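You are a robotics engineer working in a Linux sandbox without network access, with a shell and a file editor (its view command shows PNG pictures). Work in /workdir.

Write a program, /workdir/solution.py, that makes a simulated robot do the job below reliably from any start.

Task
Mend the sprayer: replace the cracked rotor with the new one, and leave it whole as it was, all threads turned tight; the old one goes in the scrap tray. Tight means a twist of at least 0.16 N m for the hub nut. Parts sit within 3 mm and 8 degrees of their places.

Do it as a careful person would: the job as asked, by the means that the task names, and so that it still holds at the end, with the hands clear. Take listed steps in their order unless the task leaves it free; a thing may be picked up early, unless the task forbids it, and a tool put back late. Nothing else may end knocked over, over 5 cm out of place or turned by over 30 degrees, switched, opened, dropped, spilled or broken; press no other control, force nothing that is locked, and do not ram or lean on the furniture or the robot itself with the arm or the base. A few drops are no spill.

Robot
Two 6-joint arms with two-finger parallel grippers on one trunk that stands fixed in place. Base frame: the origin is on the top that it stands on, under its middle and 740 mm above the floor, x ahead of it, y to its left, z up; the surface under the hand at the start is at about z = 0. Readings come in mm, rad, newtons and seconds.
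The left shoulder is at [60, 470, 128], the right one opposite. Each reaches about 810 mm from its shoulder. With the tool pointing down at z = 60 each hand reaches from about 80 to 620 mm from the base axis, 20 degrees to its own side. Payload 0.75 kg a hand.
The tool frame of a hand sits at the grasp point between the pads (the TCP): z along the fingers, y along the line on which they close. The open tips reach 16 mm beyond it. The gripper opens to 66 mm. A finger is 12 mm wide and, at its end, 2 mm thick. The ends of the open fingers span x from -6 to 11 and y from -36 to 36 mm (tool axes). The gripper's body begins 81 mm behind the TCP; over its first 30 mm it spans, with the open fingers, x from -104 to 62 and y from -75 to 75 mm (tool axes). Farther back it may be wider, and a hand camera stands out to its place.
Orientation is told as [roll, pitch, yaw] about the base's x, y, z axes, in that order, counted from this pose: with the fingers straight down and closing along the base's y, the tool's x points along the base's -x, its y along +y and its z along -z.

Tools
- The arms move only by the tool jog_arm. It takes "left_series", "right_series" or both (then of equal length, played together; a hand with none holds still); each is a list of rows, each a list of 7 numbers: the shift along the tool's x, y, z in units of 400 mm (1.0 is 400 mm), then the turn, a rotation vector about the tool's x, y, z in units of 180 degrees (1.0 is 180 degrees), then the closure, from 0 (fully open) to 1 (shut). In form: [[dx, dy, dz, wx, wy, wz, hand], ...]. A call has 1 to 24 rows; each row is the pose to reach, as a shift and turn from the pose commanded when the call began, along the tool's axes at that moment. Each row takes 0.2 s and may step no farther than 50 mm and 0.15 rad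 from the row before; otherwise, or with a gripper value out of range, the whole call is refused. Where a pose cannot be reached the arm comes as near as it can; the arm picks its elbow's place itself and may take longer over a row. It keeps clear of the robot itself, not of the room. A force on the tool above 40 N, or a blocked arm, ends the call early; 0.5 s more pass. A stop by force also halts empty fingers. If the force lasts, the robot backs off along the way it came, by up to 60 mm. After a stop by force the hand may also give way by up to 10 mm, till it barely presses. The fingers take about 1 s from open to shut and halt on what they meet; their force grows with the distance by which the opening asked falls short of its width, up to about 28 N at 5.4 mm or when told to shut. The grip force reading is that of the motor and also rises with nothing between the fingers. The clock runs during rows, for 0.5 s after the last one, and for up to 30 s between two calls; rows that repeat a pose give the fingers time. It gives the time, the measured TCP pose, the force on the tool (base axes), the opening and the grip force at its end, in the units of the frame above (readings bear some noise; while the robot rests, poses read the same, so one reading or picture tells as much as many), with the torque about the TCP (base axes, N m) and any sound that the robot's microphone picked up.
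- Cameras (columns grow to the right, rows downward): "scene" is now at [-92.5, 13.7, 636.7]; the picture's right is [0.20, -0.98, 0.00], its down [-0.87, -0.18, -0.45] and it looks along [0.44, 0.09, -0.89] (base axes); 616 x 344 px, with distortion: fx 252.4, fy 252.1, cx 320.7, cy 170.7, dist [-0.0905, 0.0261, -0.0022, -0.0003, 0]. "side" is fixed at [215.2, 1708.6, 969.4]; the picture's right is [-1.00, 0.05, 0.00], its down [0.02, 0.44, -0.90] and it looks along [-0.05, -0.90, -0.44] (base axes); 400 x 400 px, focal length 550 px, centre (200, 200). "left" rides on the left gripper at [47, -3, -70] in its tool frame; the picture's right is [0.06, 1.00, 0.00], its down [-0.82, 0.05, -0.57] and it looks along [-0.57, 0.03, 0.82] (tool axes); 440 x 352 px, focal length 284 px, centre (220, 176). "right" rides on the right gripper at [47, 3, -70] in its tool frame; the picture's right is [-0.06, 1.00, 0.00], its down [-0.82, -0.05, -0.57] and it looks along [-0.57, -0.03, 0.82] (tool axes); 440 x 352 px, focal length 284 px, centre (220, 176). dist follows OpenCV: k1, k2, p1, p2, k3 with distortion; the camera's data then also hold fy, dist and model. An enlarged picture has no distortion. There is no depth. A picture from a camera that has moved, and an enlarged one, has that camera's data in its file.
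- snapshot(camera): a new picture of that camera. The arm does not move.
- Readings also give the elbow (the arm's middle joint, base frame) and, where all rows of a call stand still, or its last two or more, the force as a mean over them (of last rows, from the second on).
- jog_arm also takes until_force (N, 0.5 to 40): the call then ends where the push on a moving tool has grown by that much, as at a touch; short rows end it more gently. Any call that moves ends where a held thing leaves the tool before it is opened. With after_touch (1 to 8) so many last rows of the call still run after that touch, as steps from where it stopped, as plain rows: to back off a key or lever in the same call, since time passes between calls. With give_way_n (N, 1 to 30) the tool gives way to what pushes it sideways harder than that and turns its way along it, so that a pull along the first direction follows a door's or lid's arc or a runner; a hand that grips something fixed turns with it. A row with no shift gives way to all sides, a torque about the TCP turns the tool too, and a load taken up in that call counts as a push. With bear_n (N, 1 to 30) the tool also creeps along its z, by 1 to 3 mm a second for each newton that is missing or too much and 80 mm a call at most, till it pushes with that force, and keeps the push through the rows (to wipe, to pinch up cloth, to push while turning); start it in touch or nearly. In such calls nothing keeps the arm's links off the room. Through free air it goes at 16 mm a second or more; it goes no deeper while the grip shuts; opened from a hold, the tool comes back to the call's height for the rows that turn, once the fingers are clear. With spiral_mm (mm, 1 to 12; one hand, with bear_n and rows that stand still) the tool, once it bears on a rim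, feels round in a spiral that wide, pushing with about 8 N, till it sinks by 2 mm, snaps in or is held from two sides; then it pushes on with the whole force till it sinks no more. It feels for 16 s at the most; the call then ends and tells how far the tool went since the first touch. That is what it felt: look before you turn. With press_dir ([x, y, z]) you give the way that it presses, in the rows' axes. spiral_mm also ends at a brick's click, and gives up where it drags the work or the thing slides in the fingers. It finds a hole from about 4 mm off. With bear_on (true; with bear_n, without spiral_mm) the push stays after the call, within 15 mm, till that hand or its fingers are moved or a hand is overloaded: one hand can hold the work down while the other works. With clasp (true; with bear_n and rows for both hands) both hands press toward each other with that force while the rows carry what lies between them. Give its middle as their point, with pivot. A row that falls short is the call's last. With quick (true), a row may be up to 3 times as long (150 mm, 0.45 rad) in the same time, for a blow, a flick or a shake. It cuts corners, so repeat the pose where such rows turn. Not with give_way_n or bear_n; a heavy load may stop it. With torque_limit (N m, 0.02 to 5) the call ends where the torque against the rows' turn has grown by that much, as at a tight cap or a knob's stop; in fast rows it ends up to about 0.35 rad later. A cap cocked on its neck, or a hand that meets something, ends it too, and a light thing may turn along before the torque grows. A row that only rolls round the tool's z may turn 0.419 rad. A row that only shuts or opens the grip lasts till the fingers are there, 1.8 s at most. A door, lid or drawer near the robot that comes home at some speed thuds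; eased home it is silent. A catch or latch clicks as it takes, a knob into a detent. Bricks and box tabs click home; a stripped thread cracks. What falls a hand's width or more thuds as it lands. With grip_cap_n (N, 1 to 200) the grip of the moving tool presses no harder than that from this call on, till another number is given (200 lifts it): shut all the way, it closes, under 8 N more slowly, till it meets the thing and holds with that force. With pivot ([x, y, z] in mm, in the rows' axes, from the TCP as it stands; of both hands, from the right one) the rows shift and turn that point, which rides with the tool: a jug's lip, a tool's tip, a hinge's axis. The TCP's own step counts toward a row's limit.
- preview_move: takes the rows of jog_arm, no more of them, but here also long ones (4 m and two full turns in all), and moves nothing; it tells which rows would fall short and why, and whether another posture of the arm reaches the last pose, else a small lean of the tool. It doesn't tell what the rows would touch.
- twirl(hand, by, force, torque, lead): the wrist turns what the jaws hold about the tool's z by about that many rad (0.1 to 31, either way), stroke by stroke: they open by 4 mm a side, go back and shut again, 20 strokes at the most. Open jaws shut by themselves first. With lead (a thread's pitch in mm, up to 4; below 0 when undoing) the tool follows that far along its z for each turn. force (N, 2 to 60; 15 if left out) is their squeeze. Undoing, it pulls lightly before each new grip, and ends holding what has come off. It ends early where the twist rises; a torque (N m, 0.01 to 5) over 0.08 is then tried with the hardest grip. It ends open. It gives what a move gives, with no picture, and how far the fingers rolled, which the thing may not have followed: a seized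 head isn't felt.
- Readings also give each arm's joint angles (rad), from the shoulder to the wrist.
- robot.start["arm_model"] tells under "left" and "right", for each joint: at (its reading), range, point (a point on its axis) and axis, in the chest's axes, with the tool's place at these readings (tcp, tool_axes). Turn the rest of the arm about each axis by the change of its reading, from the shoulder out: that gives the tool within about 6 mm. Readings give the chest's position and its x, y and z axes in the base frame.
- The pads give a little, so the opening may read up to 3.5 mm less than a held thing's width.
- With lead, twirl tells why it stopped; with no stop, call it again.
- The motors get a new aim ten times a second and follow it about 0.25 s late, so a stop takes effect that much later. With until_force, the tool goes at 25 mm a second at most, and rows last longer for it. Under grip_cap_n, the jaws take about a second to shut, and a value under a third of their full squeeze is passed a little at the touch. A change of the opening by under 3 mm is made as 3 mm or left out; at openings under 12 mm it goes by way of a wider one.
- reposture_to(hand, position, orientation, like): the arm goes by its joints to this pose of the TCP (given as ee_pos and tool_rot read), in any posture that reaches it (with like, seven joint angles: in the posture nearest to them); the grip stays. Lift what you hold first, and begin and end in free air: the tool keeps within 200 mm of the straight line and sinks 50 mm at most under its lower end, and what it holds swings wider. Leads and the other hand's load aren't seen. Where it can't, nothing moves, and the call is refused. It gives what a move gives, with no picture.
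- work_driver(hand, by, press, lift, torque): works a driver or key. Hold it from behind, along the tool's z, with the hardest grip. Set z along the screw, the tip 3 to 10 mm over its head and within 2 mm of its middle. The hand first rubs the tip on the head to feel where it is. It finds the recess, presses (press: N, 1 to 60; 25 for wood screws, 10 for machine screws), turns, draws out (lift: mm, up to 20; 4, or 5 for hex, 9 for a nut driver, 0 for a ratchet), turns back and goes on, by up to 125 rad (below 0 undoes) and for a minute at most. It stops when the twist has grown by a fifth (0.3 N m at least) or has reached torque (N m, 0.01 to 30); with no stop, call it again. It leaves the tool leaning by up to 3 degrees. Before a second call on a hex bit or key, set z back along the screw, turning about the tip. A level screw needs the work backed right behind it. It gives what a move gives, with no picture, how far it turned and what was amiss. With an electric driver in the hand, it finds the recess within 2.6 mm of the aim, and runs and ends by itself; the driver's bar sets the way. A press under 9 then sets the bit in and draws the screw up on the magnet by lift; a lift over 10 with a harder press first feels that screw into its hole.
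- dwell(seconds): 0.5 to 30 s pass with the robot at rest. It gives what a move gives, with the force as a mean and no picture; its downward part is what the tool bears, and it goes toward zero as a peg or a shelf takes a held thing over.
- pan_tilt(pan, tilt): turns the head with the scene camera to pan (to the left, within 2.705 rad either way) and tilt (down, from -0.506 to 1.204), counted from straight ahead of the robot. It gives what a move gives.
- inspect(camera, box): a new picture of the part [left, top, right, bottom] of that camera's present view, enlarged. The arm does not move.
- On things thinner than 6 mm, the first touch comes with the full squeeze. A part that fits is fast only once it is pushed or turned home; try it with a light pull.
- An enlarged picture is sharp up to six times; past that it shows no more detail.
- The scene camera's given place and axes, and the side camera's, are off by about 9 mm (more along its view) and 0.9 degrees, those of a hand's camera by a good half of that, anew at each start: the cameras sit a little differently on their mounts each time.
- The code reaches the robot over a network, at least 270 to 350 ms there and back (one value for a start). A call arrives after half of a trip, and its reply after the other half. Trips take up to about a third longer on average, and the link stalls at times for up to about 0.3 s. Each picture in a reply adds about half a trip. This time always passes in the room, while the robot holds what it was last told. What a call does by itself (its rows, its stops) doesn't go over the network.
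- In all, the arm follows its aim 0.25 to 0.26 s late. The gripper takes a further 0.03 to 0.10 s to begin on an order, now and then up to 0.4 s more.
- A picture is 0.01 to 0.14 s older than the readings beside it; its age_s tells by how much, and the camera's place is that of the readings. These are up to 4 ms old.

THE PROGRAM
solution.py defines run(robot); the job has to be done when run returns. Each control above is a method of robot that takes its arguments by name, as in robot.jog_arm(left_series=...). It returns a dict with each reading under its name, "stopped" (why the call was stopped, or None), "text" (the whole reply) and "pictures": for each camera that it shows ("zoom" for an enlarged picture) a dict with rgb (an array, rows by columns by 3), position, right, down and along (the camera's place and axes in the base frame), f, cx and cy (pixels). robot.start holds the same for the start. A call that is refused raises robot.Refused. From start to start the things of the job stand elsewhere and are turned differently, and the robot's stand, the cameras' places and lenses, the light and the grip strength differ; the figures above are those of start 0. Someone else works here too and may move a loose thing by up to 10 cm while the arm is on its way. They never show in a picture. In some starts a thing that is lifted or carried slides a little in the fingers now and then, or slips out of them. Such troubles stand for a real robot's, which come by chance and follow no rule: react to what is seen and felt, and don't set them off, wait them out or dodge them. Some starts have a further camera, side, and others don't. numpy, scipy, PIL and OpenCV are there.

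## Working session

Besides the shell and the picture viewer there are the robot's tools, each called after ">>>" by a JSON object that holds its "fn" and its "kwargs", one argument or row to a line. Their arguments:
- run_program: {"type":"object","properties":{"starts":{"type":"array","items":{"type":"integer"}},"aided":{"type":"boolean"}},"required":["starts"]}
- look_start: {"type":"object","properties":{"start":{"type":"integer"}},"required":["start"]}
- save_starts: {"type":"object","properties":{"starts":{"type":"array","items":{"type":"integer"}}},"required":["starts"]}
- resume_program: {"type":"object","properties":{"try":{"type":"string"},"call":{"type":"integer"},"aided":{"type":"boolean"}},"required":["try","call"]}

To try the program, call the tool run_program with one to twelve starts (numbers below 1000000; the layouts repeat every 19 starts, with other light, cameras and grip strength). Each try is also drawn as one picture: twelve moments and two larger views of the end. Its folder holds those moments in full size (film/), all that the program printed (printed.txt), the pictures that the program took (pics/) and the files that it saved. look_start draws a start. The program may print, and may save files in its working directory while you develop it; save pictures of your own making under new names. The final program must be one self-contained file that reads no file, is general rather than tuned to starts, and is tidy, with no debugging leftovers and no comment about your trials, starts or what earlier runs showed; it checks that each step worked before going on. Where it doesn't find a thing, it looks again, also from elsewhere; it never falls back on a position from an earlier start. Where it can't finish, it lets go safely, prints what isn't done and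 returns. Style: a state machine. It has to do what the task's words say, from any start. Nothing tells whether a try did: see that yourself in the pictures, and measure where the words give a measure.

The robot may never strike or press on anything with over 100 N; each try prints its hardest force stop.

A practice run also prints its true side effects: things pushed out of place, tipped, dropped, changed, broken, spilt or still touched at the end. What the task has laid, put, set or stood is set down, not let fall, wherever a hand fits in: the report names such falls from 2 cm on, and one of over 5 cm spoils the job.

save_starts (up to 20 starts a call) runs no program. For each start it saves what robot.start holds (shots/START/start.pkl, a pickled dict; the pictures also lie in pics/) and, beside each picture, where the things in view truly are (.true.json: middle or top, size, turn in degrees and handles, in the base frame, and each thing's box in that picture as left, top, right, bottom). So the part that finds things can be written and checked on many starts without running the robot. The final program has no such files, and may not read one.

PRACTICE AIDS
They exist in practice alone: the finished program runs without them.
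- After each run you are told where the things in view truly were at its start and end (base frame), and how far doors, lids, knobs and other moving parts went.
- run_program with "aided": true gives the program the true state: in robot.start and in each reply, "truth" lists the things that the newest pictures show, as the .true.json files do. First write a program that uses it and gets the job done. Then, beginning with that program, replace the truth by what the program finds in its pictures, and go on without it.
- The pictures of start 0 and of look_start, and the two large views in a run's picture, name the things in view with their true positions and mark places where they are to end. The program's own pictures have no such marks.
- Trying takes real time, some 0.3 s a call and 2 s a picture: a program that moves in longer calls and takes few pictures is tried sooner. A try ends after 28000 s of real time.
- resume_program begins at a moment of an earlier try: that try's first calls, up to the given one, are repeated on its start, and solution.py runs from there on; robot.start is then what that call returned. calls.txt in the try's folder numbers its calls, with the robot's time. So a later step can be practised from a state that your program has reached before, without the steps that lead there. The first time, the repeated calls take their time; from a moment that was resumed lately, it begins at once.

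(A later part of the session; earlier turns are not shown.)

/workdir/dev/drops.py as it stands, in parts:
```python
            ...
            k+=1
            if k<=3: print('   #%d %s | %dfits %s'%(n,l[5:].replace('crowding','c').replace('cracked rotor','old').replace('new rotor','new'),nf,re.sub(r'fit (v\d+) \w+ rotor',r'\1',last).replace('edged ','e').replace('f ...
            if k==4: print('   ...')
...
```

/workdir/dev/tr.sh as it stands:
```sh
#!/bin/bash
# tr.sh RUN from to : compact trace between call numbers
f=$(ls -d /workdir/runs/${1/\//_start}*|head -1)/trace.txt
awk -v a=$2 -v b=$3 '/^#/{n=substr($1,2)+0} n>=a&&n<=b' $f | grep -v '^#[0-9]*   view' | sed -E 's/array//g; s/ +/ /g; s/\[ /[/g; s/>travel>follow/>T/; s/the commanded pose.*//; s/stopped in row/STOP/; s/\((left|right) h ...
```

```bash
cd /workdir && c() { dev/tr.sh $1 $2 $3 220 | grep -v "disc v" | sed -E 's/(scrap_old_rotor|fit_new_rotor)>//; s/cracked rotor/old/; s/new rotor/new/; s/ mz[-0-9.]+//; s/ q7 [-0-9.]+//' | cut -c1-${4:-150}; }; c 027/103 180 212; echo; c 027/106 330 356; echo; c 027/112 345 372
```

```text
 fit v42 scrap tray [503.8 -238.5 -5.7] h0 t(0.1 0.3) edged 0.94 fill 1.00 spill 0.05 play 0.6 TRUE [512.0, -235.0, 18.0] y1.0 t0
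 grip old h171 tilt -0.0 along 0 crowding 46
#181 326s r release>grip n2 | [508.3 -235.4 230.2] h159 t(0.4 22.2) f[6.6 3.5 1.7] o66.0
#182 328s r approach>T n7 | [404.9 -114.8 169.6] h171 t(0.9 0.3) f[-4.3 -4.2 -2.3] o66.0
#183 329s r approach>T n3 | [407.7 -111.4 102.4] h171 t(0.6 0.3) f[0.5 -0.3 1.7] o66.0
 fit v43 old [409.9 -114.6 -0.1] h171 t(-0.8 -3.2) edged 0.84 fill 0.99 spill 0.00 play 0.3 TRUE [414.0, -111.0, 11.0] y171.0 t180
#185 333s r approach>toward n10 until | [406.7 -109.3 47.6] h172 t(-1.3 -2.9) f[-0.9 0.2 0.3] o66.0
#186 334s r settle>toward n1 | [408.7 -114.1 45. ] h171 t(-1.2 -3.2) f[0. 0.9 0.2] o66.0
 fit v44 old [410.2 -114.5 -0.6] h171 t(-0.2 -3.7) edged 0.59 fill 0.90 spill 0.09 play 0.2 TRUE [414.0, -111.0, 11.0] y171.0 t180
#188 337s r approach>toward n4 until | [409.2 -113. 24.4] h171 t(-0.8 -3.8) f[0.7 0.1 1.6] o66.0
#189 338s r settle>toward n1 | [408.5 -113.5 20.5] h171 t(-0.3 -4.2) f[-2.8 -0.5 0.9] o66.0
 fit v45 old [410.2 -114.8 0.3] h171 t(0.8 -3.9) edged 0.44 fill 0.88 spill 0.22 play 0.1 TRUE [414.0, -111.0, 11.0] y171.0 t180
 fit v45 old [410.1 -115.6 1.1] h171 t(3.5 -3.6) edged 0.40 fill 0.87 spill 0.21 play 0.2 TRUE [414.0, -111.0, 11.0] y171.0 t180
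 fit v45 old [367.3 -104.6 9.7] h173 t(-18.5 6.0) edged 0.30 fill 0.77 spill 0.28 play 1.8 TRUE [414.0, -111.0, 11.0] y171.0 t180
 fit v45 old [321.1 -102.4 -5.2] h168 t(2.2 2.8) edged 0.20 fill 0.82 spill 0.44 play 1.1 TRUE [414.0, -111.0, 11.0] y171.0 t180
#191 342s r grasp>approach n7 | [411.4 -120.2 66.8] h170 t(1.5 -5.1) f[0.6 0.8 -2.9] o66.0
#192 344s r find>T n3 | [411.4 -120. 125.1] h170 t(1.6 -5.3) f[1. 0.2 -2.8] o66.0
#193 346s r find>T n6 | [408.8 -113.4 241.8] h159 t(-0.0 23.1) f[0.3 0.6 -1.7] o66.0
 fit v46 old [409.2 -114. 3.2] h171 t(-0.4 -0.4) edged 1.00 fill 1.00 spill 0.00 play 0.7 TRUE [414.0, -111.0, 11.0] y171.0 t180
 grip old h351 tilt -0.0 along 0 crowding 44
#195 348s r release>grip n2 | [409.1 -113.8 243.9] h159 t(-0.1 23.2) f[-0.3 -0.2 -1.5] o66.0
#196 354s r approach>T n22 | [414.2 -116.6 178.7] h27 t(0.2 5.2) f[0.2 0.5 -0.8] o66.0
#197 356s r approach>T n6 | [416.6 -117.1 161. ] h-9 t(0.5 0.2) f[6.8 5.3 1.6] o66.0
#198 357s r approach>T n3 | [418. -116.6 104.9] h-9 t(1.7 -0.8) f[1.1 -0.4 1.1] o66.0
 fit v47 old [414.2 -115.4 1.9] h171 t(1.8 1.8) edged 0.82 fill 1.00 spill 0.00 play 0.3 TRUE [414.0, -111.0, 11.0] y171.0 t180
#200 361s r approach>toward n10 until | [412.2 -110.5 49.4] h-9 t(-2.1 -0.9) f[-1.7 -2. 0.2] o66.0
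#201 362s r settle>toward n1 | [412. -110.5 45.4] h-8 t(-2.0 -1.2) f[1.8 2.8 0.4] o66.0
#202 363s r settle>toward n1 | [415.2 -113.9 44.4] h-9 t(-2.3 -1.7) f[3. 2.3 0.6] o66.0
 fit v48 old [414.2 -115.6 2.4] h171 t(4.4 2.1) edged 0.59 fill 0.99 spill 0.09 play 0.2 TRUE [414.0, -111.0, 11.0] y171.0 t180
#204 366s r approach>toward n4 until | [416.6 -116.2 29.3] h-9 t(-3.7 -2.0) f[-1.8 -1.7 -0.2] o66.0
#205 367s r settle>toward n1 | [416.2 -114.5 24.4] h-9 t(-4.5 -2.0) f[-3.7 -2.9 -0.1] o66.0
 fit v49 old [414.1 -115.8 2.7] h171 t(4.1 2.4) edged 0.52 fill 0.98 spill 0.15 play 0.1 TRUE [414.0, -111.0, 11.0] y171.0 t180
 fit v49 old [416. -114.3 5.6] h171 t(-0.9 0.1) edged 0.53 fill 0.93 spill 0.16 play 0.2 TRUE [414.0, -111.0, 11.0] y171.0 t180
 fit v49 old [414.5 -110.6 9.8] h171 t(-30.5 -0.1) edged 0.58 fill 0.93 spill 0.01 play 0.3 TRUE [414.0, -111.0, 11.0] y171.0 t180
#207 370s r settle>toward n5 until | [414.6 -119.5 31. ] h-7 t(19.2 -3.0) f[-4.2 -2.8 0.5] o66.0 STOP 5 the force on the tool changed by as muc
#208 372s r settle>toward n2 | [413.7 -111.6 32.9] h-6 t(28.3 -2.5) f[3.2 4.1 8. ] o65.1
#209 373s r settle>toward n1 until | [413.1 -113.3 35.3] h-7 t(31.0 -1.7) f[4.3 4.9 12.5] o64.4
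#210 375s r grasp>approach n7 | [408.8 -158.2 69.5] h-11 t(29.0 1.2) f[3.3 2.4 -1.8] o66.0
 grip old h171 tilt -0.0 along 0 crowding 16
#211 376s r release>grip n2 | [408.3 -158.5 69.8] h-11 t(28.9 1.2) f[3.3 1.8 -3. ] o66.0
#212 377s r approach>T n1 | [404.9 -161.1 85.2] h-11 t(28.3 1.8) f[0. 0.4 -3.5] o66.0

 fit v73 new [97.2 187.4 1.1] h-136 t(9.0 -0.2) edged 0.95 fill 0.98 spill 0.01 play 0.7 TRUE [96.0, 189.0, 11.0] y-136.0 t0
 grip new h44 tilt 0.4 along 0 crowding 50
#331 583s l release>grip n2 | [96.1 186.7 239.7] h-21 t(0.1 22.8) f[-1.4 1.9 -1.3] o66.0
#332 584s l approach>T n1 | [96.3 187.3 250.1] h-21 t(0.2 22.9) f[-1.5 2. -2.7] o66.0
#333 587s l approach>T n11 | [94.8 199.1 252.2] h43 t(-8.2 23.6) f[0.6 -2. 1.2] o66.0
#334 589s l approach>T n7 | [94.1 201.1 89.8] h44 t(-9.4 23.5) f[0.9 -0.2 2.6] o66.0
 fit v74 new [94.1 188.1 1.1] h-136 t(-2.9 0.3) edged 0.96 fill 0.98 spill 0.00 play 0.3 TRUE [96.0, 189.0, 11.0] y-136.0 t0
#336 593s l approach>toward n8 until | [97.8 189.4 45.1] h43 t(3.3 22.5) f[-1. 3. 0.1] o66.0
#337 594s l settle>toward n1 | [100.1 188.9 45.3] h44 t(3.1 22.7) f[-0.1 2.1 0.4] o66.0
 fit v75 new [94.5 187.4 1.7] h-136 t(0.3 1.0) edged 0.95 fill 0.96 spill 0.00 play 0.2 TRUE [96.0, 189.0, 11.0] y-136.0 t0
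#339 596s l approach>toward n4 until | [100.2 188.9 31.1] h43 t(0.2 22.4) f[-1.2 2.4 0.2] o66.0 STOP 4 the force on the tool changed by as much
#340 598s l settle>toward n1 until | [100.3 189.2 30.7] h44 t(0.0 22.2) f[-0.2 1.3 -0.7] o66.0 STOP 1 the force on the tool changed by as much
 fit v76 new [94.4 187.6 1.4] h-136 t(-0.1 1.1) edged 0.89 fill 0.97 spill 0.00 play 0.2 TRUE [96.0, 189.0, 11.0] y-136.0 t0
#342 601s l grasp>approach n7 | [98.1 190.4 91.2] h44 t(1.2 22.0) f[-0.2 0.1 -2. ] o66.0
 grip new h44 tilt 0.1 along 0 crowding 24
#343 602s l release>grip n2 | [98.1 190.2 91.6] h44 t(1.2 22.0) f[0.9 -0.7 -2.3] o66.0
#344 604s l approach>T n3 | [96.3 188.2 91.5] h44 t(-0.8 5.3) f[-0.7 2.4 -0.8] o66.0
 fit v77 new [94.3 187.8 2.5] h-136 t(-0.4 -0.2) edged 0.94 fill 0.98 spill 0.00 play 0.3 TRUE [96.0, 189.0, 11.0] y-136.0 t0
#346 607s l approach>toward n7 until | [99.6 187.4 53.3] h43 t(0.1 5.8) f[-0.2 -0.2 2.1] o66.0
#347 608s l settle>toward n1 | [99.1 189.6 49.1] h44 t(-0.1 5.9) f[0. -0.2 0.8] o66.0
 fit v78 new [94.5 187.7 1.6] h-136 t(-0.2 0.3) edged 0.92 fill 0.97 spill 0.00 play 0.2 TRUE [96.0, 189.0, 11.0] y-136.0 t0
#349 611s l approach>toward n5 until | [98. 190.4 31.5] h44 t(0.4 6.0) f[1. 0.1 0.9] o66.0 STOP 5 the force on the tool changed by as much
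#350 613s l settle>toward n1 until | [97.7 190.4 31.4] h44 t(0.2 5.7) f[-1.1 1.7 5.8] o65.6 STOP 1 the force on the tool changed by as much
 fit v79 new [94.5 187.6 1.2] h-136 t(-0.3 0.4) edged 0.90 fill 0.96 spill 0.01 play 0.2 TRUE [96.0, 189.0, 11.0] y-136.0 t0
#352 615s l settle>toward n1 until | [97.8 190.5 31.4] h44 t(0.2 5.7) f[-0.7 2.4 5. ] o65.6 STOP 1 the force on the tool changed by as much
#353 617s l grasp>approach n7 | [95.9 194.1 89. ] h44 t(1.6 5.1) f[0.8 0.1 -2.5] o66.0
 grip new h-136 tilt -0.3 along 0 crowding 30
#354 618s l release>grip n2 | [96. 194.3 89.7] h44 t(1.6 5.2) f[-0.5 -1.1 -2.5] o66.0
#355 620s l approach>T n3 | [95.3 194.1 159.3] h44 t(1.7 5.3) f[1.1 -0.7 -2.8] o66.0
#356 622s l approach>T n2 | [140.2 192. 165.3] h44 t(0.8 5.5) f[-1.2 2.3 -0.9] o66.0

 fit v81 new [289.9 207.1 6.3] h33 t(6.8 3.5) edged 1.00 fill 1.00 spill 0.00 play 0.7 TRUE [296.0, 202.0, 13.0] y-147.0 t177
 grip new h213 tilt -0.0 along 0 crowding 12
#346 621s l release>grip n2 | [290.8 208.2 250.9] h-90 t(0.8 21.7) f[-0.3 1. 2. ] o66.0
#347 625s l approach>T n13 | [298.5 198.5 91.4] h-148 t(-6.6 -3.1) f[0.3 -0.5 1.8] o66.0
 fit v82 new [287.8 206.6 4.6] h33 t(6.1 4.9) edged 0.69 fill 0.97 spill 0.01 play 0.3 TRUE [296.0, 202.0, 13.0] y-147.0 t177
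 fit v82 new [287. 202.3 6.9] h33 t(-8.8 2.5) edged 0.69 fill 0.93 spill 0.03 play 0.6 TRUE [296.0, 202.0, 13.0] y-147.0 t177
 fit v82 new [290.6 206.1 8.9] h33 t(2.0 3.3) edged 0.68 fill 0.95 spill 0.01 play 0.3 TRUE [296.0, 202.0, 13.0] y-147.0 t177
 fit v82 new [232. 169.9 10.7] h31 t(3.5 -18.5) edged 0.38 fill 0.82 spill 0.25 play 0.6 TRUE [296.0, 202.0, 13.0] y-147.0 t177
#349 627s l grasp>approach n1 | [298.7 199.4 90.7] h-148 t(-6.8 -3.2) f[-1.3 -0.6 1.7] o66.0
#350 631s l find>T n13 | [289.2 208.2 236.5] h-90 t(-0.5 23.0) f[-2.5 4.3 -2. ] o66.0
 fit v83 new [289.5 207.4 6.9] h33 t(7.1 3.4) edged 0.99 fill 1.00 spill 0.00 play 0.6 TRUE [296.0, 202.0, 13.0] y-147.0 t177
 grip new h33 tilt -0.0 along 0 crowding 26
#352 633s l release>grip n2 | [289.4 207.8 237. ] h-90 t(-0.5 23.1) f[-3.3 3.1 -2.3] o66.0
#353 638s l approach>T n21 | [303.9 201.2 96.9] h33 t(6.6 3.4) f[0. 0.1 1.6] o66.0
 fit v84 new [290. 208.2 5.5] h33 t(7.1 2.3) edged 0.74 fill 0.99 spill 0.02 play 0.3 TRUE [296.0, 202.0, 13.0] y-147.0 t177
#355 642s l approach>toward n8 until | [297.6 203.4 53.2] h32 t(7.1 2.4) f[0.3 -0.5 1.5] o66.0
#356 643s l settle>toward n1 | [295.9 205.1 51.2] h33 t(7.4 2.5) f[1.2 -0.6 1.9] o66.0
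 fit v85 new [290.2 205.1 8. ] h33 t(2.3 2.9) edged 0.67 fill 0.96 spill 0.01 play 0.2 TRUE [296.0, 202.0, 13.0] y-147.0 t177
 fit v85 new [290.2 205.2 8. ] h33 t(2.6 2.9) edged 0.67 fill 0.96 spill 0.01 play 0.2 TRUE [296.0, 202.0, 13.0] y-147.0 t177
 fit v85 new [291.7 205.4 8.6] h33 t(-0.0 3.5) edged 0.63 fill 0.95 spill 0.04 play 0.4 TRUE [296.0, 202.0, 13.0] y-147.0 t177
 fit v85 new [283.4 200.4 7.5] h33 t(0.7 0.1) edged 0.50 fill 0.90 spill 0.20 play 0.5 TRUE [296.0, 202.0, 13.0] y-147.0 t177
#358 646s l grasp>approach n4 | [296.2 206.1 80.7] h32 t(8.9 2.6) f[-0.1 -0.4 -2.9] o66.0
#359 652s l find>T n22 | [290.4 210.5 246.4] h-89 t(1.0 22.2) f[-1.7 2.4 -0.5] o66.0
 fit v86 new [289.7 207.1 6.7] h33 t(6.9 3.6) edged 0.98 fill 1.00 spill 0.00 play 0.7 TRUE [296.0, 202.0, 13.0] y-147.0 t177
 grip new h213 tilt 0.3 along 0 crowding 18
#361 654s l release>grip n2 | [290.6 210.5 246.6] h-89 t(1.0 22.2) f[-1.3 0.9 -0.5] o66.0
#362 657s l approach>T n11 | [296.3 195.4 95.9] h-147 t(-6.1 13.7) f[0.2 -0.7 0.9] o66.0
 fit v87 new [289.3 206.7 8.8] h33 t(7.1 2.7) edged 0.76 fill 0.98 spill 0.01 play 0.3 TRUE [296.0, 202.0, 13.0] y-147.0 t177
#364 660s l approach>toward n7 until | [291. 198.8 57. ] h-148 t(-7.0 14.2) f[0.7 0.6 2. ] o66.0
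#365 662s l settle>toward n1 | [290.5 198.5 56.1] h-148 t(-7.0 14.5) f[0.2 -0.8 -0.2] o66.0
#366 663s l settle>toward n1 | [289.3 200.1 54.7] h-148 t(-7.4 14.5) f[1.1 -0.1 1.6] o66.0
 fit v88 new [291.3 205.5 8. ] h34 t(-5.2 3.7) edged 0.76 fill 0.96 spill 0.00 play 0.3 TRUE [296.0, 202.0, 13.0] y-147.0 t177
#368 665s l approach>toward n5 until | [284.7 203.6 23. ] h-147 t(3.8 12.6) f[2. -4.3 -0.9] o66.0
#369 666s l settle>toward n1 | [286.4 205.1 26.6] h-146 t(4.8 13.3) f[2.8 -3.3 -1.2] o66.0
 fit v89 new [291.4 205.3 7.4] h33 t(-3.2 3.2) edged 0.61 fill 0.92 spill 0.00 play 0.2 TRUE [296.0, 202.0, 13.0] y-147.0 t177
 fit v89 new [290.6 206.8 8.7] h33 t(4.0 3.1) edged 0.65 fill 0.92 spill 0.00 play 0.2 TRUE [296.0, 202.0, 13.0] y-147.0 t177
 fit v89 new [290.9 204.6 6. ] h33 t(-2.6 4.6) edged 0.61 fill 0.93 spill 0.05 play 0.2 TRUE [296.0, 202.0, 13.0] y-147.0 t177
 fit v89 new [302.4 211.3 -13.2] h41 t(-14.0 26.5) edged 0.27 fill 0.81 spill 0.53 play 0.4 TRUE [296.0, 202.0, 13.0] y-147.0 t177
#371 670s l grasp>approach n7 | [286.1 218.7 88.1] h-146 t(4.5 13.6) f[0. 0.2 -2.1] o66.0
#372 673s l find>T n10 | [289.2 207.7 246.8] h-91 t(0.6 22.0) f[-2.1 4.2 -1.4] o66.0
```

```bash
cd /workdir && c() { dev/tr.sh $1 $2 $3 260 | grep -v "disc v" | sed -E 's/(scrap_old_rotor|fit_new_rotor)>//; s/cracked rotor/old/; s/new rotor/new/; s/ mz[-0-9.]+//; s/ q7 [-0-9.]+//; s/hand out of reach, approached as far as the arm can//' | cut -c1-${4:-150}; }; c 027/102 181 232 170 | grep -v "fit v"; echo; for s in 105 110; do n=$(grep -m1 "passed its limit" runs/027_start$s/trace.txt | sed -E 's/^#([0-9]+).*/\1/'); c 027/$s $((n-5)) $((n+3)) | tail -14; echo; done
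```

```text
 grip old h280 tilt 0.3 along 50 crowding 53
#182 323s r release>grip n2 | [194.7 -242.5 243.3] h90 t(-0.5 23.1) f[1.4 2.5 0.9] o49.0
#183 328s r approach>T n22 | [143.5 -68.8 152.4] h-48 t(-8.3 17.4) f[1.3 0.4 1.7] o49.0
#184 330s r approach>T n5 | [131.5 -29.5 130.2] h-79 t(-10.5 16.4) f[-0.3 -0.9 2. ] o49.0
#185 331s r approach>T n3 | [132.8 -28.1 68.9] h-80 t(-10.2 16.5) f[0.6 0.4 2.8] o49.0
#187 334s r approach>toward n6 until | [129.1 -37.9 42.2] h-79 t(-3.9 17.6) f[1.3 1.8 8.6] o48.8
#189 337s r approach>toward n5 until | [128. -38.4 41.3] h-78 t(-1.7 18.2) f[-1. -1.7 -0.4] o49.1 STOP 4 the force on the tool changed by as muc
#190 338s r settle>toward n2 until | [127.2 -38.8 41.1] h-79 t(-1.5 17.8) f[0.7 -3. -0.3] o49.1 STOP 2 the force on the tool changed by as muc
#192 342s r grasp>approach n7 | [126.7 -41. 96.6] h-79 t(-1.6 16.2) f[0. -0.6 -2.3] o49.0
 grip old h281 tilt 0.2 along 100 crowding 28
#193 343s r release>grip n2 | [125.9 -40.2 98.5] h-79 t(-1.7 16.5) f[-0.8 -0.4 -2.5] o43.9
#194 345s r approach>T n3 | [125.1 -39.8 158. ] h-78 t(-1.9 16.3) f[0.2 0.2 -2.3] o43.9
#195 346s r approach>T n3 | [176.4 -59.3 162.7] h-78 t(-1.4 17.3) f[0.9 3.5 -0.3] o43.9
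#196 347s r approach>T n1 | [175.7 -63.1 166.7] h-78 t(0.2 12.0) f[-1.6 -3.3 -0.6] o43.9
#197 348s r approach>T n2 | [137.8 -85.7 164.4] h-78 t(0.2 11.3) f[0.8 3.5 0.9] o43.9
#198 350s r approach>T n4 | [137.6 -83.7 94.2] h-79 t(0.8 12.1) f[0.4 0.6 1.5] o43.9
#200 354s r approach>toward n8 until | [139.8 -86.1 49.9] h-79 t(-1.4 10.0) f[0.5 0.4 1. ] o43.9
#202 357s r approach>toward n6 until | [140.5 -89.9 26.7] h-79 t(-0.7 11.8) f[-0.9 0.8 -0.5] o44.1 STOP 6 the force on the tool changed by as muc
#203 358s r settle>toward n1 until | [140.6 -89.7 26.5] h-80 t(-0.3 12.3) f[-2. -5.6 14.9] o43.4
#205 361s r grasp>approach n7 | [137.7 -93.7 77.2] h-79 t(-1.0 10.8) f[0.4 0. -2.4] o43.9
 grip old h101 tilt -0.0 along 50 crowding 100
#206 362s r release>grip n2 | [137.5 -93.3 78. ] h-79 t(-1.0 10.8) f[0.3 -0.3 -2.8] o49.0
#207 365s r approach>T n4 | [137. -93.5 158.6] h-78 t(-1.2 10.9) f[-0.5 -0.1 -3.5] o49.0
#208 367s r approach>T n6 | [168.9 29.8 169.2] h-78 t(-0.6 11.8) f[-0.7 -5.5 -2.3] o49.0
#209 372s r approach>T n22 | [170.8 34.7 170.1] h62 t(1.6 1.7) f[-1.1 -3. -1.1] o49.0
#210 374s r approach>T n6 | [170. 34.6 159.9] h101 t(2.1 0.7) f[2.7 9.6 1.7] o49.0
#211 375s r approach>T n3 | [110.6 68.8 169.9] h102 t(1.6 -0.4) f[-1.7 -8.5 -3.3] o49.0
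#212 377s r approach>T n4 | [111.2 70.6 81.1] h101 t(1.8 0.7) f[1.4 9.2 0.6] o49.0
#214 380s r approach>toward n7 until | [102.6 63.9 44.3] h101 t(0.5 0.8) f[0. 8.7 -1.2] o49.0
#216 383s r approach>toward n5 until | [101.9 64.8 27.7] h101 t(-2.2 -0.8) f[1. 2.6 6.1] o49.1
#217 384s r settle>toward n1 until | [101.8 65. 27.8] h102 t(-2.3 -1.0) f[-0.8 -4.6 12.7] o49.5
#219 387s r grasp>approach n7 | [98.8 61.9 71.1] h101 t(-2.0 0.3) f[-0.2 -0.5 -2.5] o49.0
 grip old h101 tilt -0.1 along 0 crowding 149
#220 389s r release>grip n2 | [98.5 62.4 73.7] h101 t(-2.0 0.1) f[0. 4.3 -1.9] o66.1
#221 391s r approach>T n4 | [109.7 18. 87.8] h101 t(0.0 -6.8) f[0.6 7. 0.5] o66.1
#223 394s r approach>toward n7 until | [112.4 19.9 61. ] h101 t(-0.9 -7.9) f[-0.1 1. 2.3] o66.1
#224 395s r settle>toward n2 until | [112.1 16.2 44.1] h101 t(-0.2 -5.9) f[-0.1 -5.6 -0.5] o66.1
#225 396s r settle>toward n1 | [112.4 17.6 44.1] h101 t(-0.2 -5.9) f[-1.5 -4.7 -0.4] o66.1
#227 399s r approach>toward n4 until | [111.4 21.8 28.8] h101 t(-0.5 -6.9) f[-0.1 0.3 3.5] o65.9
#228 400s r settle>toward n1 until | [110.7 22.2 27.3] h101 t(-0.6 -7.2) f[-0.6 -0.9 16.2] o65.7
#230 403s r grasp>approach n7 | [109.5 15.7 65.9] h101 t(0.5 -4.6) f[0. 0. -2.2] o66.1
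 grip old h281 tilt 0.6 along 75 crowding 23
#231 405s r release>grip n2 | [110.3 16. 67.8] h101 t(0.3 -4.6) f[0.4 -0.2 -2.1] o47.0
#232 407s r approach>T n3 | [110.9 16.1 123.1] h101 t(0.1 -4.4) f[0.1 -0.3 -2.2] o47.0

#475 953s r release>grip n2 | [97.6 48.2 125.4] h99 t(17.0 -11.1) f[1.8 1.3 1.5] o49.7
#476 956s r approach>T n6 | [97.5 47.3 249.5] h98 t(17.1 -10.8) f[-1.2 -6.7 -3.9] o49.7
#477 958s r approach>T n8 | [262.6 -59.8 239.8] h98 t(18.0 -10.3) f[4.4 5.1 1.9] o49.7
#478 959s r approach>T n1 | [261.3 -60.7 240.7] h98 t(16.4 -14.0) f[4.5 5. 2. ] o49.7
#479 962s r approach>T n8 | [61.1 -82.5 247.7] h98 t(15.6 -14.4) f[1.4 4.2 2. ] o49.7
#480 965s r approach>T n10 | [60.3 -66.8 62.7] h101 t(14.0 -21.3) f[-1.1 0.8 4.2] o49.2 STOP 10 the force on the tool passed its limit ['stops so far:
#481 970s r recover n11 until | [67.6 -65.1 161.1] h99 t(14.6 -19.7) f[0.6 1.4 -2.9] o49.7 ['stops so far: 1, the hardest at 50 N']
#482 972s r find>T n5 | [176.7 -102.6 168.3] h99 t(14.0 -20.4) f[-1.9 -3.1 -1.3] o49.7 ['stops so far: 1, the hardest at 50 N']
#483 974s r find>T n8 | [176.8 -103.1 248.3] h90 t(-0.1 21.3) f[-1.4 -5.4 -3.4] o49.7 ['stops so far: 1, the hardest at 50 N']

 fit v192 old [178.5 -1.9 154.9] h71 t(18.3 -23.2) edged 0.15 fill 0.07 spill 0.21 play 0.3 TRUE [66.0, 35.0, 14.0] y105.0 t2
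 fit v192 old [202.1 23.3 -26.6] h88 t(-2.6 -11.8) edged 0.22 fill 0.66 spill 0.22 play 1.4 TRUE [66.0, 35.0, 14.0] y105.0 t2
 fit v192 old [209. 70.8 -25.1] h91 t(-0.3 -1.1) edged 0.30 fill 0.61 spill 0.14 play 1.8 TRUE [66.0, 35.0, 14.0] y105.0 t2
 fit v192 old [211. 20. -34.3] h92 t(-3.3 -30.9) edged 0.55 fill 0.72 spill 0.05 play 1.3 TRUE [66.0, 35.0, 14.0] y105.0 t2
#645 1348s r find>T n11 | [206.1 -237.8 241.8] h90 t(-0.2 21.2) f[1.1 3.3 0.1] o46.5 
 fit v193 scrap tray [208.3 -237.6 -5.1] h12 t(-0.1 -0.0) edged 0.88 fill 1.00 spill 0.04 play 0.4 TRUE [219.0, -236.0, 18.0] y12.0 t0
 grip old h92 tilt -0.0 along -75 crowding 120
#647 1350s r release>grip n2 | [206.4 -238.7 241.8] h90 t(-0.2 21.4) f[0.6 1.7 0.2] o46.5
#648 1352s r approach>T n8 | [212.7 -88.5 162.9] h92 t(-3.7 -30.7) f[-0.1 0.9 1.6] o46.5
#649 1355s r approach>T n7 | [213.8 -85.7 21.1] h94 t(-4.0 -32.1) f[0.9 -0.6 0.1] o46.5 STOP 7 the force on the tool passed its limit ['stops so far: 
#650 1362s r recover n15 until | [227.4 -96.2 159.9] h91 t(-5.0 -30.2) f[0.5 0.5 -2.5] o46.5 ['stops so far: 1, the hardest at 47 N']
#651 1364s r find>T n8 | [207.1 -237.6 245.2] h90 t(-0.6 21.7) f[0.1 -3.1 -2.9] o46.5 ['stops so far: 1, the hardest at 47 N']
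 fit v194 scrap tray [208.9 -237.8 -4.8] h12 t(-0.1 -0.0) edged 0.89 fill 1.00 spill 0.03 play 0.4 TRUE [219.0, -236.0, 18.0] y12.0 t0
 grip old h92 tilt -0.0 along -75 crowding 120
```

```bash
cd /workdir; ls; wc -l src/*.py; cat src/p1.py
```

```text
__pycache__
build.sh
dev
pics
runs
shots
solution.py
src
src_v17
src_v20
src_v25
start0
v
   65 src/dbg.py
   28 src/drop.py
  232 src/p1.py
  340 src/p2.py
  367 src/p3.py
  685 src/p4.py
 1717 total
"""Mend the sprayer: take off nut, ring and cracked rotor, fit the new rotor, ring and nut.

Lengths are in mm, angles in rad. All seeing is done with the hand cameras. The dotted filter disc
of the sprayer serves as a calibration target, so every pose is held in a work frame in which that
disc lies level at the place where it was first seen.
"""
import itertools
from collections import Counter, namedtuple

import cv2
import numpy as np
from scipy.ndimage import distance_transform_edt, map_coordinates, maximum_filter
from scipy.optimize import least_squares
from scipy.spatial import cKDTree
from scipy.spatial.transform import Rotation

# ---------------------------------------------------------------- geometry

UP = np.array([0.0, 0.0, 1.0])
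FLIP = np.diag([-1.0, 1.0, -1.0])
TURN = 2 * np.pi


def rotation(vector):
    return Rotation.from_rotvec(vector).as_matrix()


def rotvec(matrix):
    return Rotation.from_matrix(matrix).as_rotvec()


def frame(*axes):
    """The rotation matrix that has these three axes."""
    return Rotation.from_matrix(np.array(axes).T).as_matrix()


def wrap(angle, period=TURN):
    return (angle + period / 2) % period - period / 2


def span(vector):
    """The horizontal length of a vector."""
    return np.hypot(vector[0], vector[1])


def distances(points, point):
    """The horizontal distances of points from one point."""
    return np.linalg.norm(points[..., :2] - point[:2], axis=-1)


class Pose:
    def __init__(self, p=(0, 0, 0), R=np.eye(3)):
        self.p, self.R = np.array(p, float), R

    def __matmul__(self, other):
        return Pose(self.apply(other.p), self.R @ other.R)

    def inv(self):
        return Pose(-self.p @ self.R, self.R.T)

    def apply(self, points):
        return np.asarray(points) @ self.R.T + self.p

    def shifted(self, shift):
        return Pose(self.p + shift, self.R)

    def at_height(self, z):
        return Pose((self.p[0], self.p[1], z), self.R)

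    def turned(self, vector, pivot=None):
        pivot = self.p if pivot is None else pivot
        turn = rotation(vector)
        return Pose(pivot + turn @ (self.p - pivot), turn @ self.R)

    @property
    def heading(self):
        return np.arctan2(-self.R[0, 1], self.R[1, 1])

    @property
    def lean(self):
        return np.arccos(np.clip(self.R[2, 2], -1, 1))


def upright(p, heading):
    return Pose(p, rotation(UP * heading))


def downward(p, heading, tilt=0.0):
    """A tool pose with the fingers down; the camera looks toward the heading."""
    return Pose(p, rotation(UP * heading) @ FLIP @ rotation((0, tilt, 0)))


def line(start, goal, turn, step=25.0, step_turn=0.12):
    """Positions and rotations from start to goal, turning by so much about the vertical."""
    rest = rotvec(rotation(-UP * turn) @ goal.R @ start.R.T)
    count = max(np.linalg.norm(goal.p - start.p) / step, (abs(turn) + np.linalg.norm(rest)) / step_turn, 1)
    share = np.linspace(0, 1, int(np.ceil(count)) + 1)[1:, None]
    return start.p + share * (goal.p - start.p), rotation(share * UP * turn) @ rotation(share * rest) @ start.R


# ---------------------------------------------------------------- the things of the job

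TUB_RADIUS, DISC_Z, DOT_PITCH, DOT_RINGS = 85.0, 60.5, 4.8, range(4, 16)
SHOULDER_Z, STUD_TOP, THREAD_START, THREAD_PITCH = 109.0, 122.0, 118.6, 1.5
TRAY_FLOOR = 4.0

# A shape is a stack of level sections; each gives the signed distance from its edge.
ROTOR_LEVELS = np.array([0, 1.8, 4.5, 7, 10, 13, 15.4, 18.5, 22])
RING_LEVELS = np.linspace(0, 11, 5)
NUT_LEVELS = np.array([0, 4.5, 9, 13.5, 13.9, 16.8, 19.7, 22.6, 25.5, 28])
TRAY_LEVELS = np.linspace(0, 35, 4)
SPINDLE_LEVELS = np.array([97, 103, 109, 113, 118, 122])
BORE = 12.65


def rounded_corner(a, b, radius):
    a, b = a + radius, b + radius
    return np.hypot(np.maximum(a, 0), np.maximum(b, 0)) + np.minimum(np.maximum(a, b), 0) - radius


def blade_width(x):
    return 38.0 - 0.112 * abs(x)


def rotor_sections(x, y):
    r = np.hypot(x, y)
    blade = rounded_corner(abs(x) - 130.5, abs(y) - blade_width(x) / 2, 9.0)
    blade = np.where((ROTOR_LEVELS > 1) & (ROTOR_LEVELS < 16), blade, np.inf)
    return np.maximum(np.minimum(blade, r - 26.1), BORE - r)


def ring_sections(x, y):
    r = np.hypot(x, y)
    return np.maximum(r - 21.0, BORE - r)


def nut_sections(x, y):
    radius = np.select([NUT_LEVELS < 13.7, NUT_LEVELS < 27], [18.83, 18.19], 15.5)
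    lobes = np.select([NUT_LEVELS < 13.7, NUT_LEVELS < 27], [0.0, 1.35], 1.07)
    return np.hypot(x, y) - radius - lobes * np.cos(6 * np.arctan2(y, x))


def spindle_sections(x, y):
    return np.hypot(x, y) - np.where(SPINDLE_LEVELS <= SHOULDER_Z, 12.0, 4.0)


def tray_sections(x, y):
    return rounded_corner(abs(x) - 165.0, abs(y) - 60.0, 6.0)


# half: half length and width; period: the turn after which it looks the same (0: round);
# pad: its axis along the tool's x and the height of the pads on it; width: the opening that holds it;
# seat: the height of its underside in the sprayer.
Part = namedtuple('Part', 'name colour levels sections half period pad width seat')
NUT = Part('hub nut', 'dark', tuple(NUT_LEVELS), nut_sections, (20, 20), TURN / 6, (0.0, 16.0), 37.5, 109.0)
RING = Part('thrust ring', 'red', tuple(RING_LEVELS), ring_sections, (21, 21), 0.0, (3.0, 12.5), 41.0, 97.0)
OLD = Part('cracked rotor', 'yellow', tuple(ROTOR_LEVELS), rotor_sections, (131, 26), np.pi, (3.0, 13.0), 51.0, 75.0)
NEW = OLD._replace(name='new rotor', colour='white')
TRAY = Part('scrap tray', 'blue', tuple(TRAY_LEVELS), tray_sections, (165, 60), np.pi, None, None, None)
SPINDLE = Part('spindle', 'dark', tuple(SPINDLE_LEVELS), spindle_sections, (12, 12), 0.0, None, None, 0.0)


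def is_long(part):
    return part.period == np.pi


def spine(part):
    """Points along the middle of a part's underside."""
    return np.linspace(-1, 1, 9)[:, None] * (part.half[0] - part.half[1], 0, 0)


# ---------------------------------------------------------------- the hand

CAMERA = np.array([47.0, 0.0, -70.0])
FINGER_X, PAD_Z, FULL_OPENING = 3.7, 8.0, 66.0


def finger_edges(opening, length=None):
    """Three edges of each finger that the camera sees against the background, with the finger's side."""
    edges = []
    for side in (-1, 1):
        near = np.array([FINGER_X + 5.08, side * opening / 2, 16.0])
        far, outer = near - (10.16, 0, 0), near + (0, side * 1.38, 0)
        edges += [(near, far, side),
                  (far, far + np.array([-0.343, side * 0.094, -1]) * (length or 40) * (1.5 if length else 1), side),
                  (outer + np.array([0.2, side * 0.454, -1]) * (length or 25), outer, side)]
    return edges


def hand_points():
    """Points on the underside of fingers, camera, body and wrist, in the tool frame."""
    boxes = [(-3, 8, 35, 16), (-12, 13, 47, -10), (-21, 18, 58, -35), (-29, 23, 70, -60),
             (25, 75, 25, -48), (-104, 62, 75, -81), (-104, 85, 80, -130), (-60, 60, 60, -200)]
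    return np.array([(x, y, z) for x0, x1, half, z in boxes
                     for x in np.linspace(x0, x1, 2 + (x1 - x0) // 35)
                     for y in np.linspace(-half, half, 3 + half // 30)])


HAND_POINTS = hand_points()
RAIL_POINTS = np.array(list(itertools.product((-25, 25), (-75, 75), (-45, -110))))


def finger_points(opening):
    """Points on the outer edges of both fingers, in the tool frame."""
    return np.array([(x, side * (opening / 2 + 1.4 + 0.454 * back), 16 - back) for side in (-1, 1)
                     for back in range(0, 80, 8) for x in (-1.4 - 0.343 * back, 8.8 + 0.2 * back)])


class Grip(namedtuple('Grip', 'part heading tilt along', defaults=(0.0, 0.0))):
    """A way to take a part: by its hub or, so far along the heading from it, by a blade."""

    @property
    def width(self):
        return blade_width(self.along) - 1 if self.along else self.part.width

    @property
    def opening(self):
        return self.width + 18 if self.along else FULL_OPENING

    def tool(self, pose):
        """The tool's pose on the part at this pose."""
        ahead, height = self.part.pad
        turn = self.heading - pose.heading
        turn -= wrap(turn, np.pi) if is_long(self.part) else 0.0
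        pads = downward((self.along, 0, height - 2 * bool(self.along)), 0, self.tilt)
        return pose @ upright((0, 0, 0), turn) @ pads @ Pose((-ahead, 0, -PAD_Z))


class Trouble(Exception):
    """A step did not work; it may be tried again."""
```

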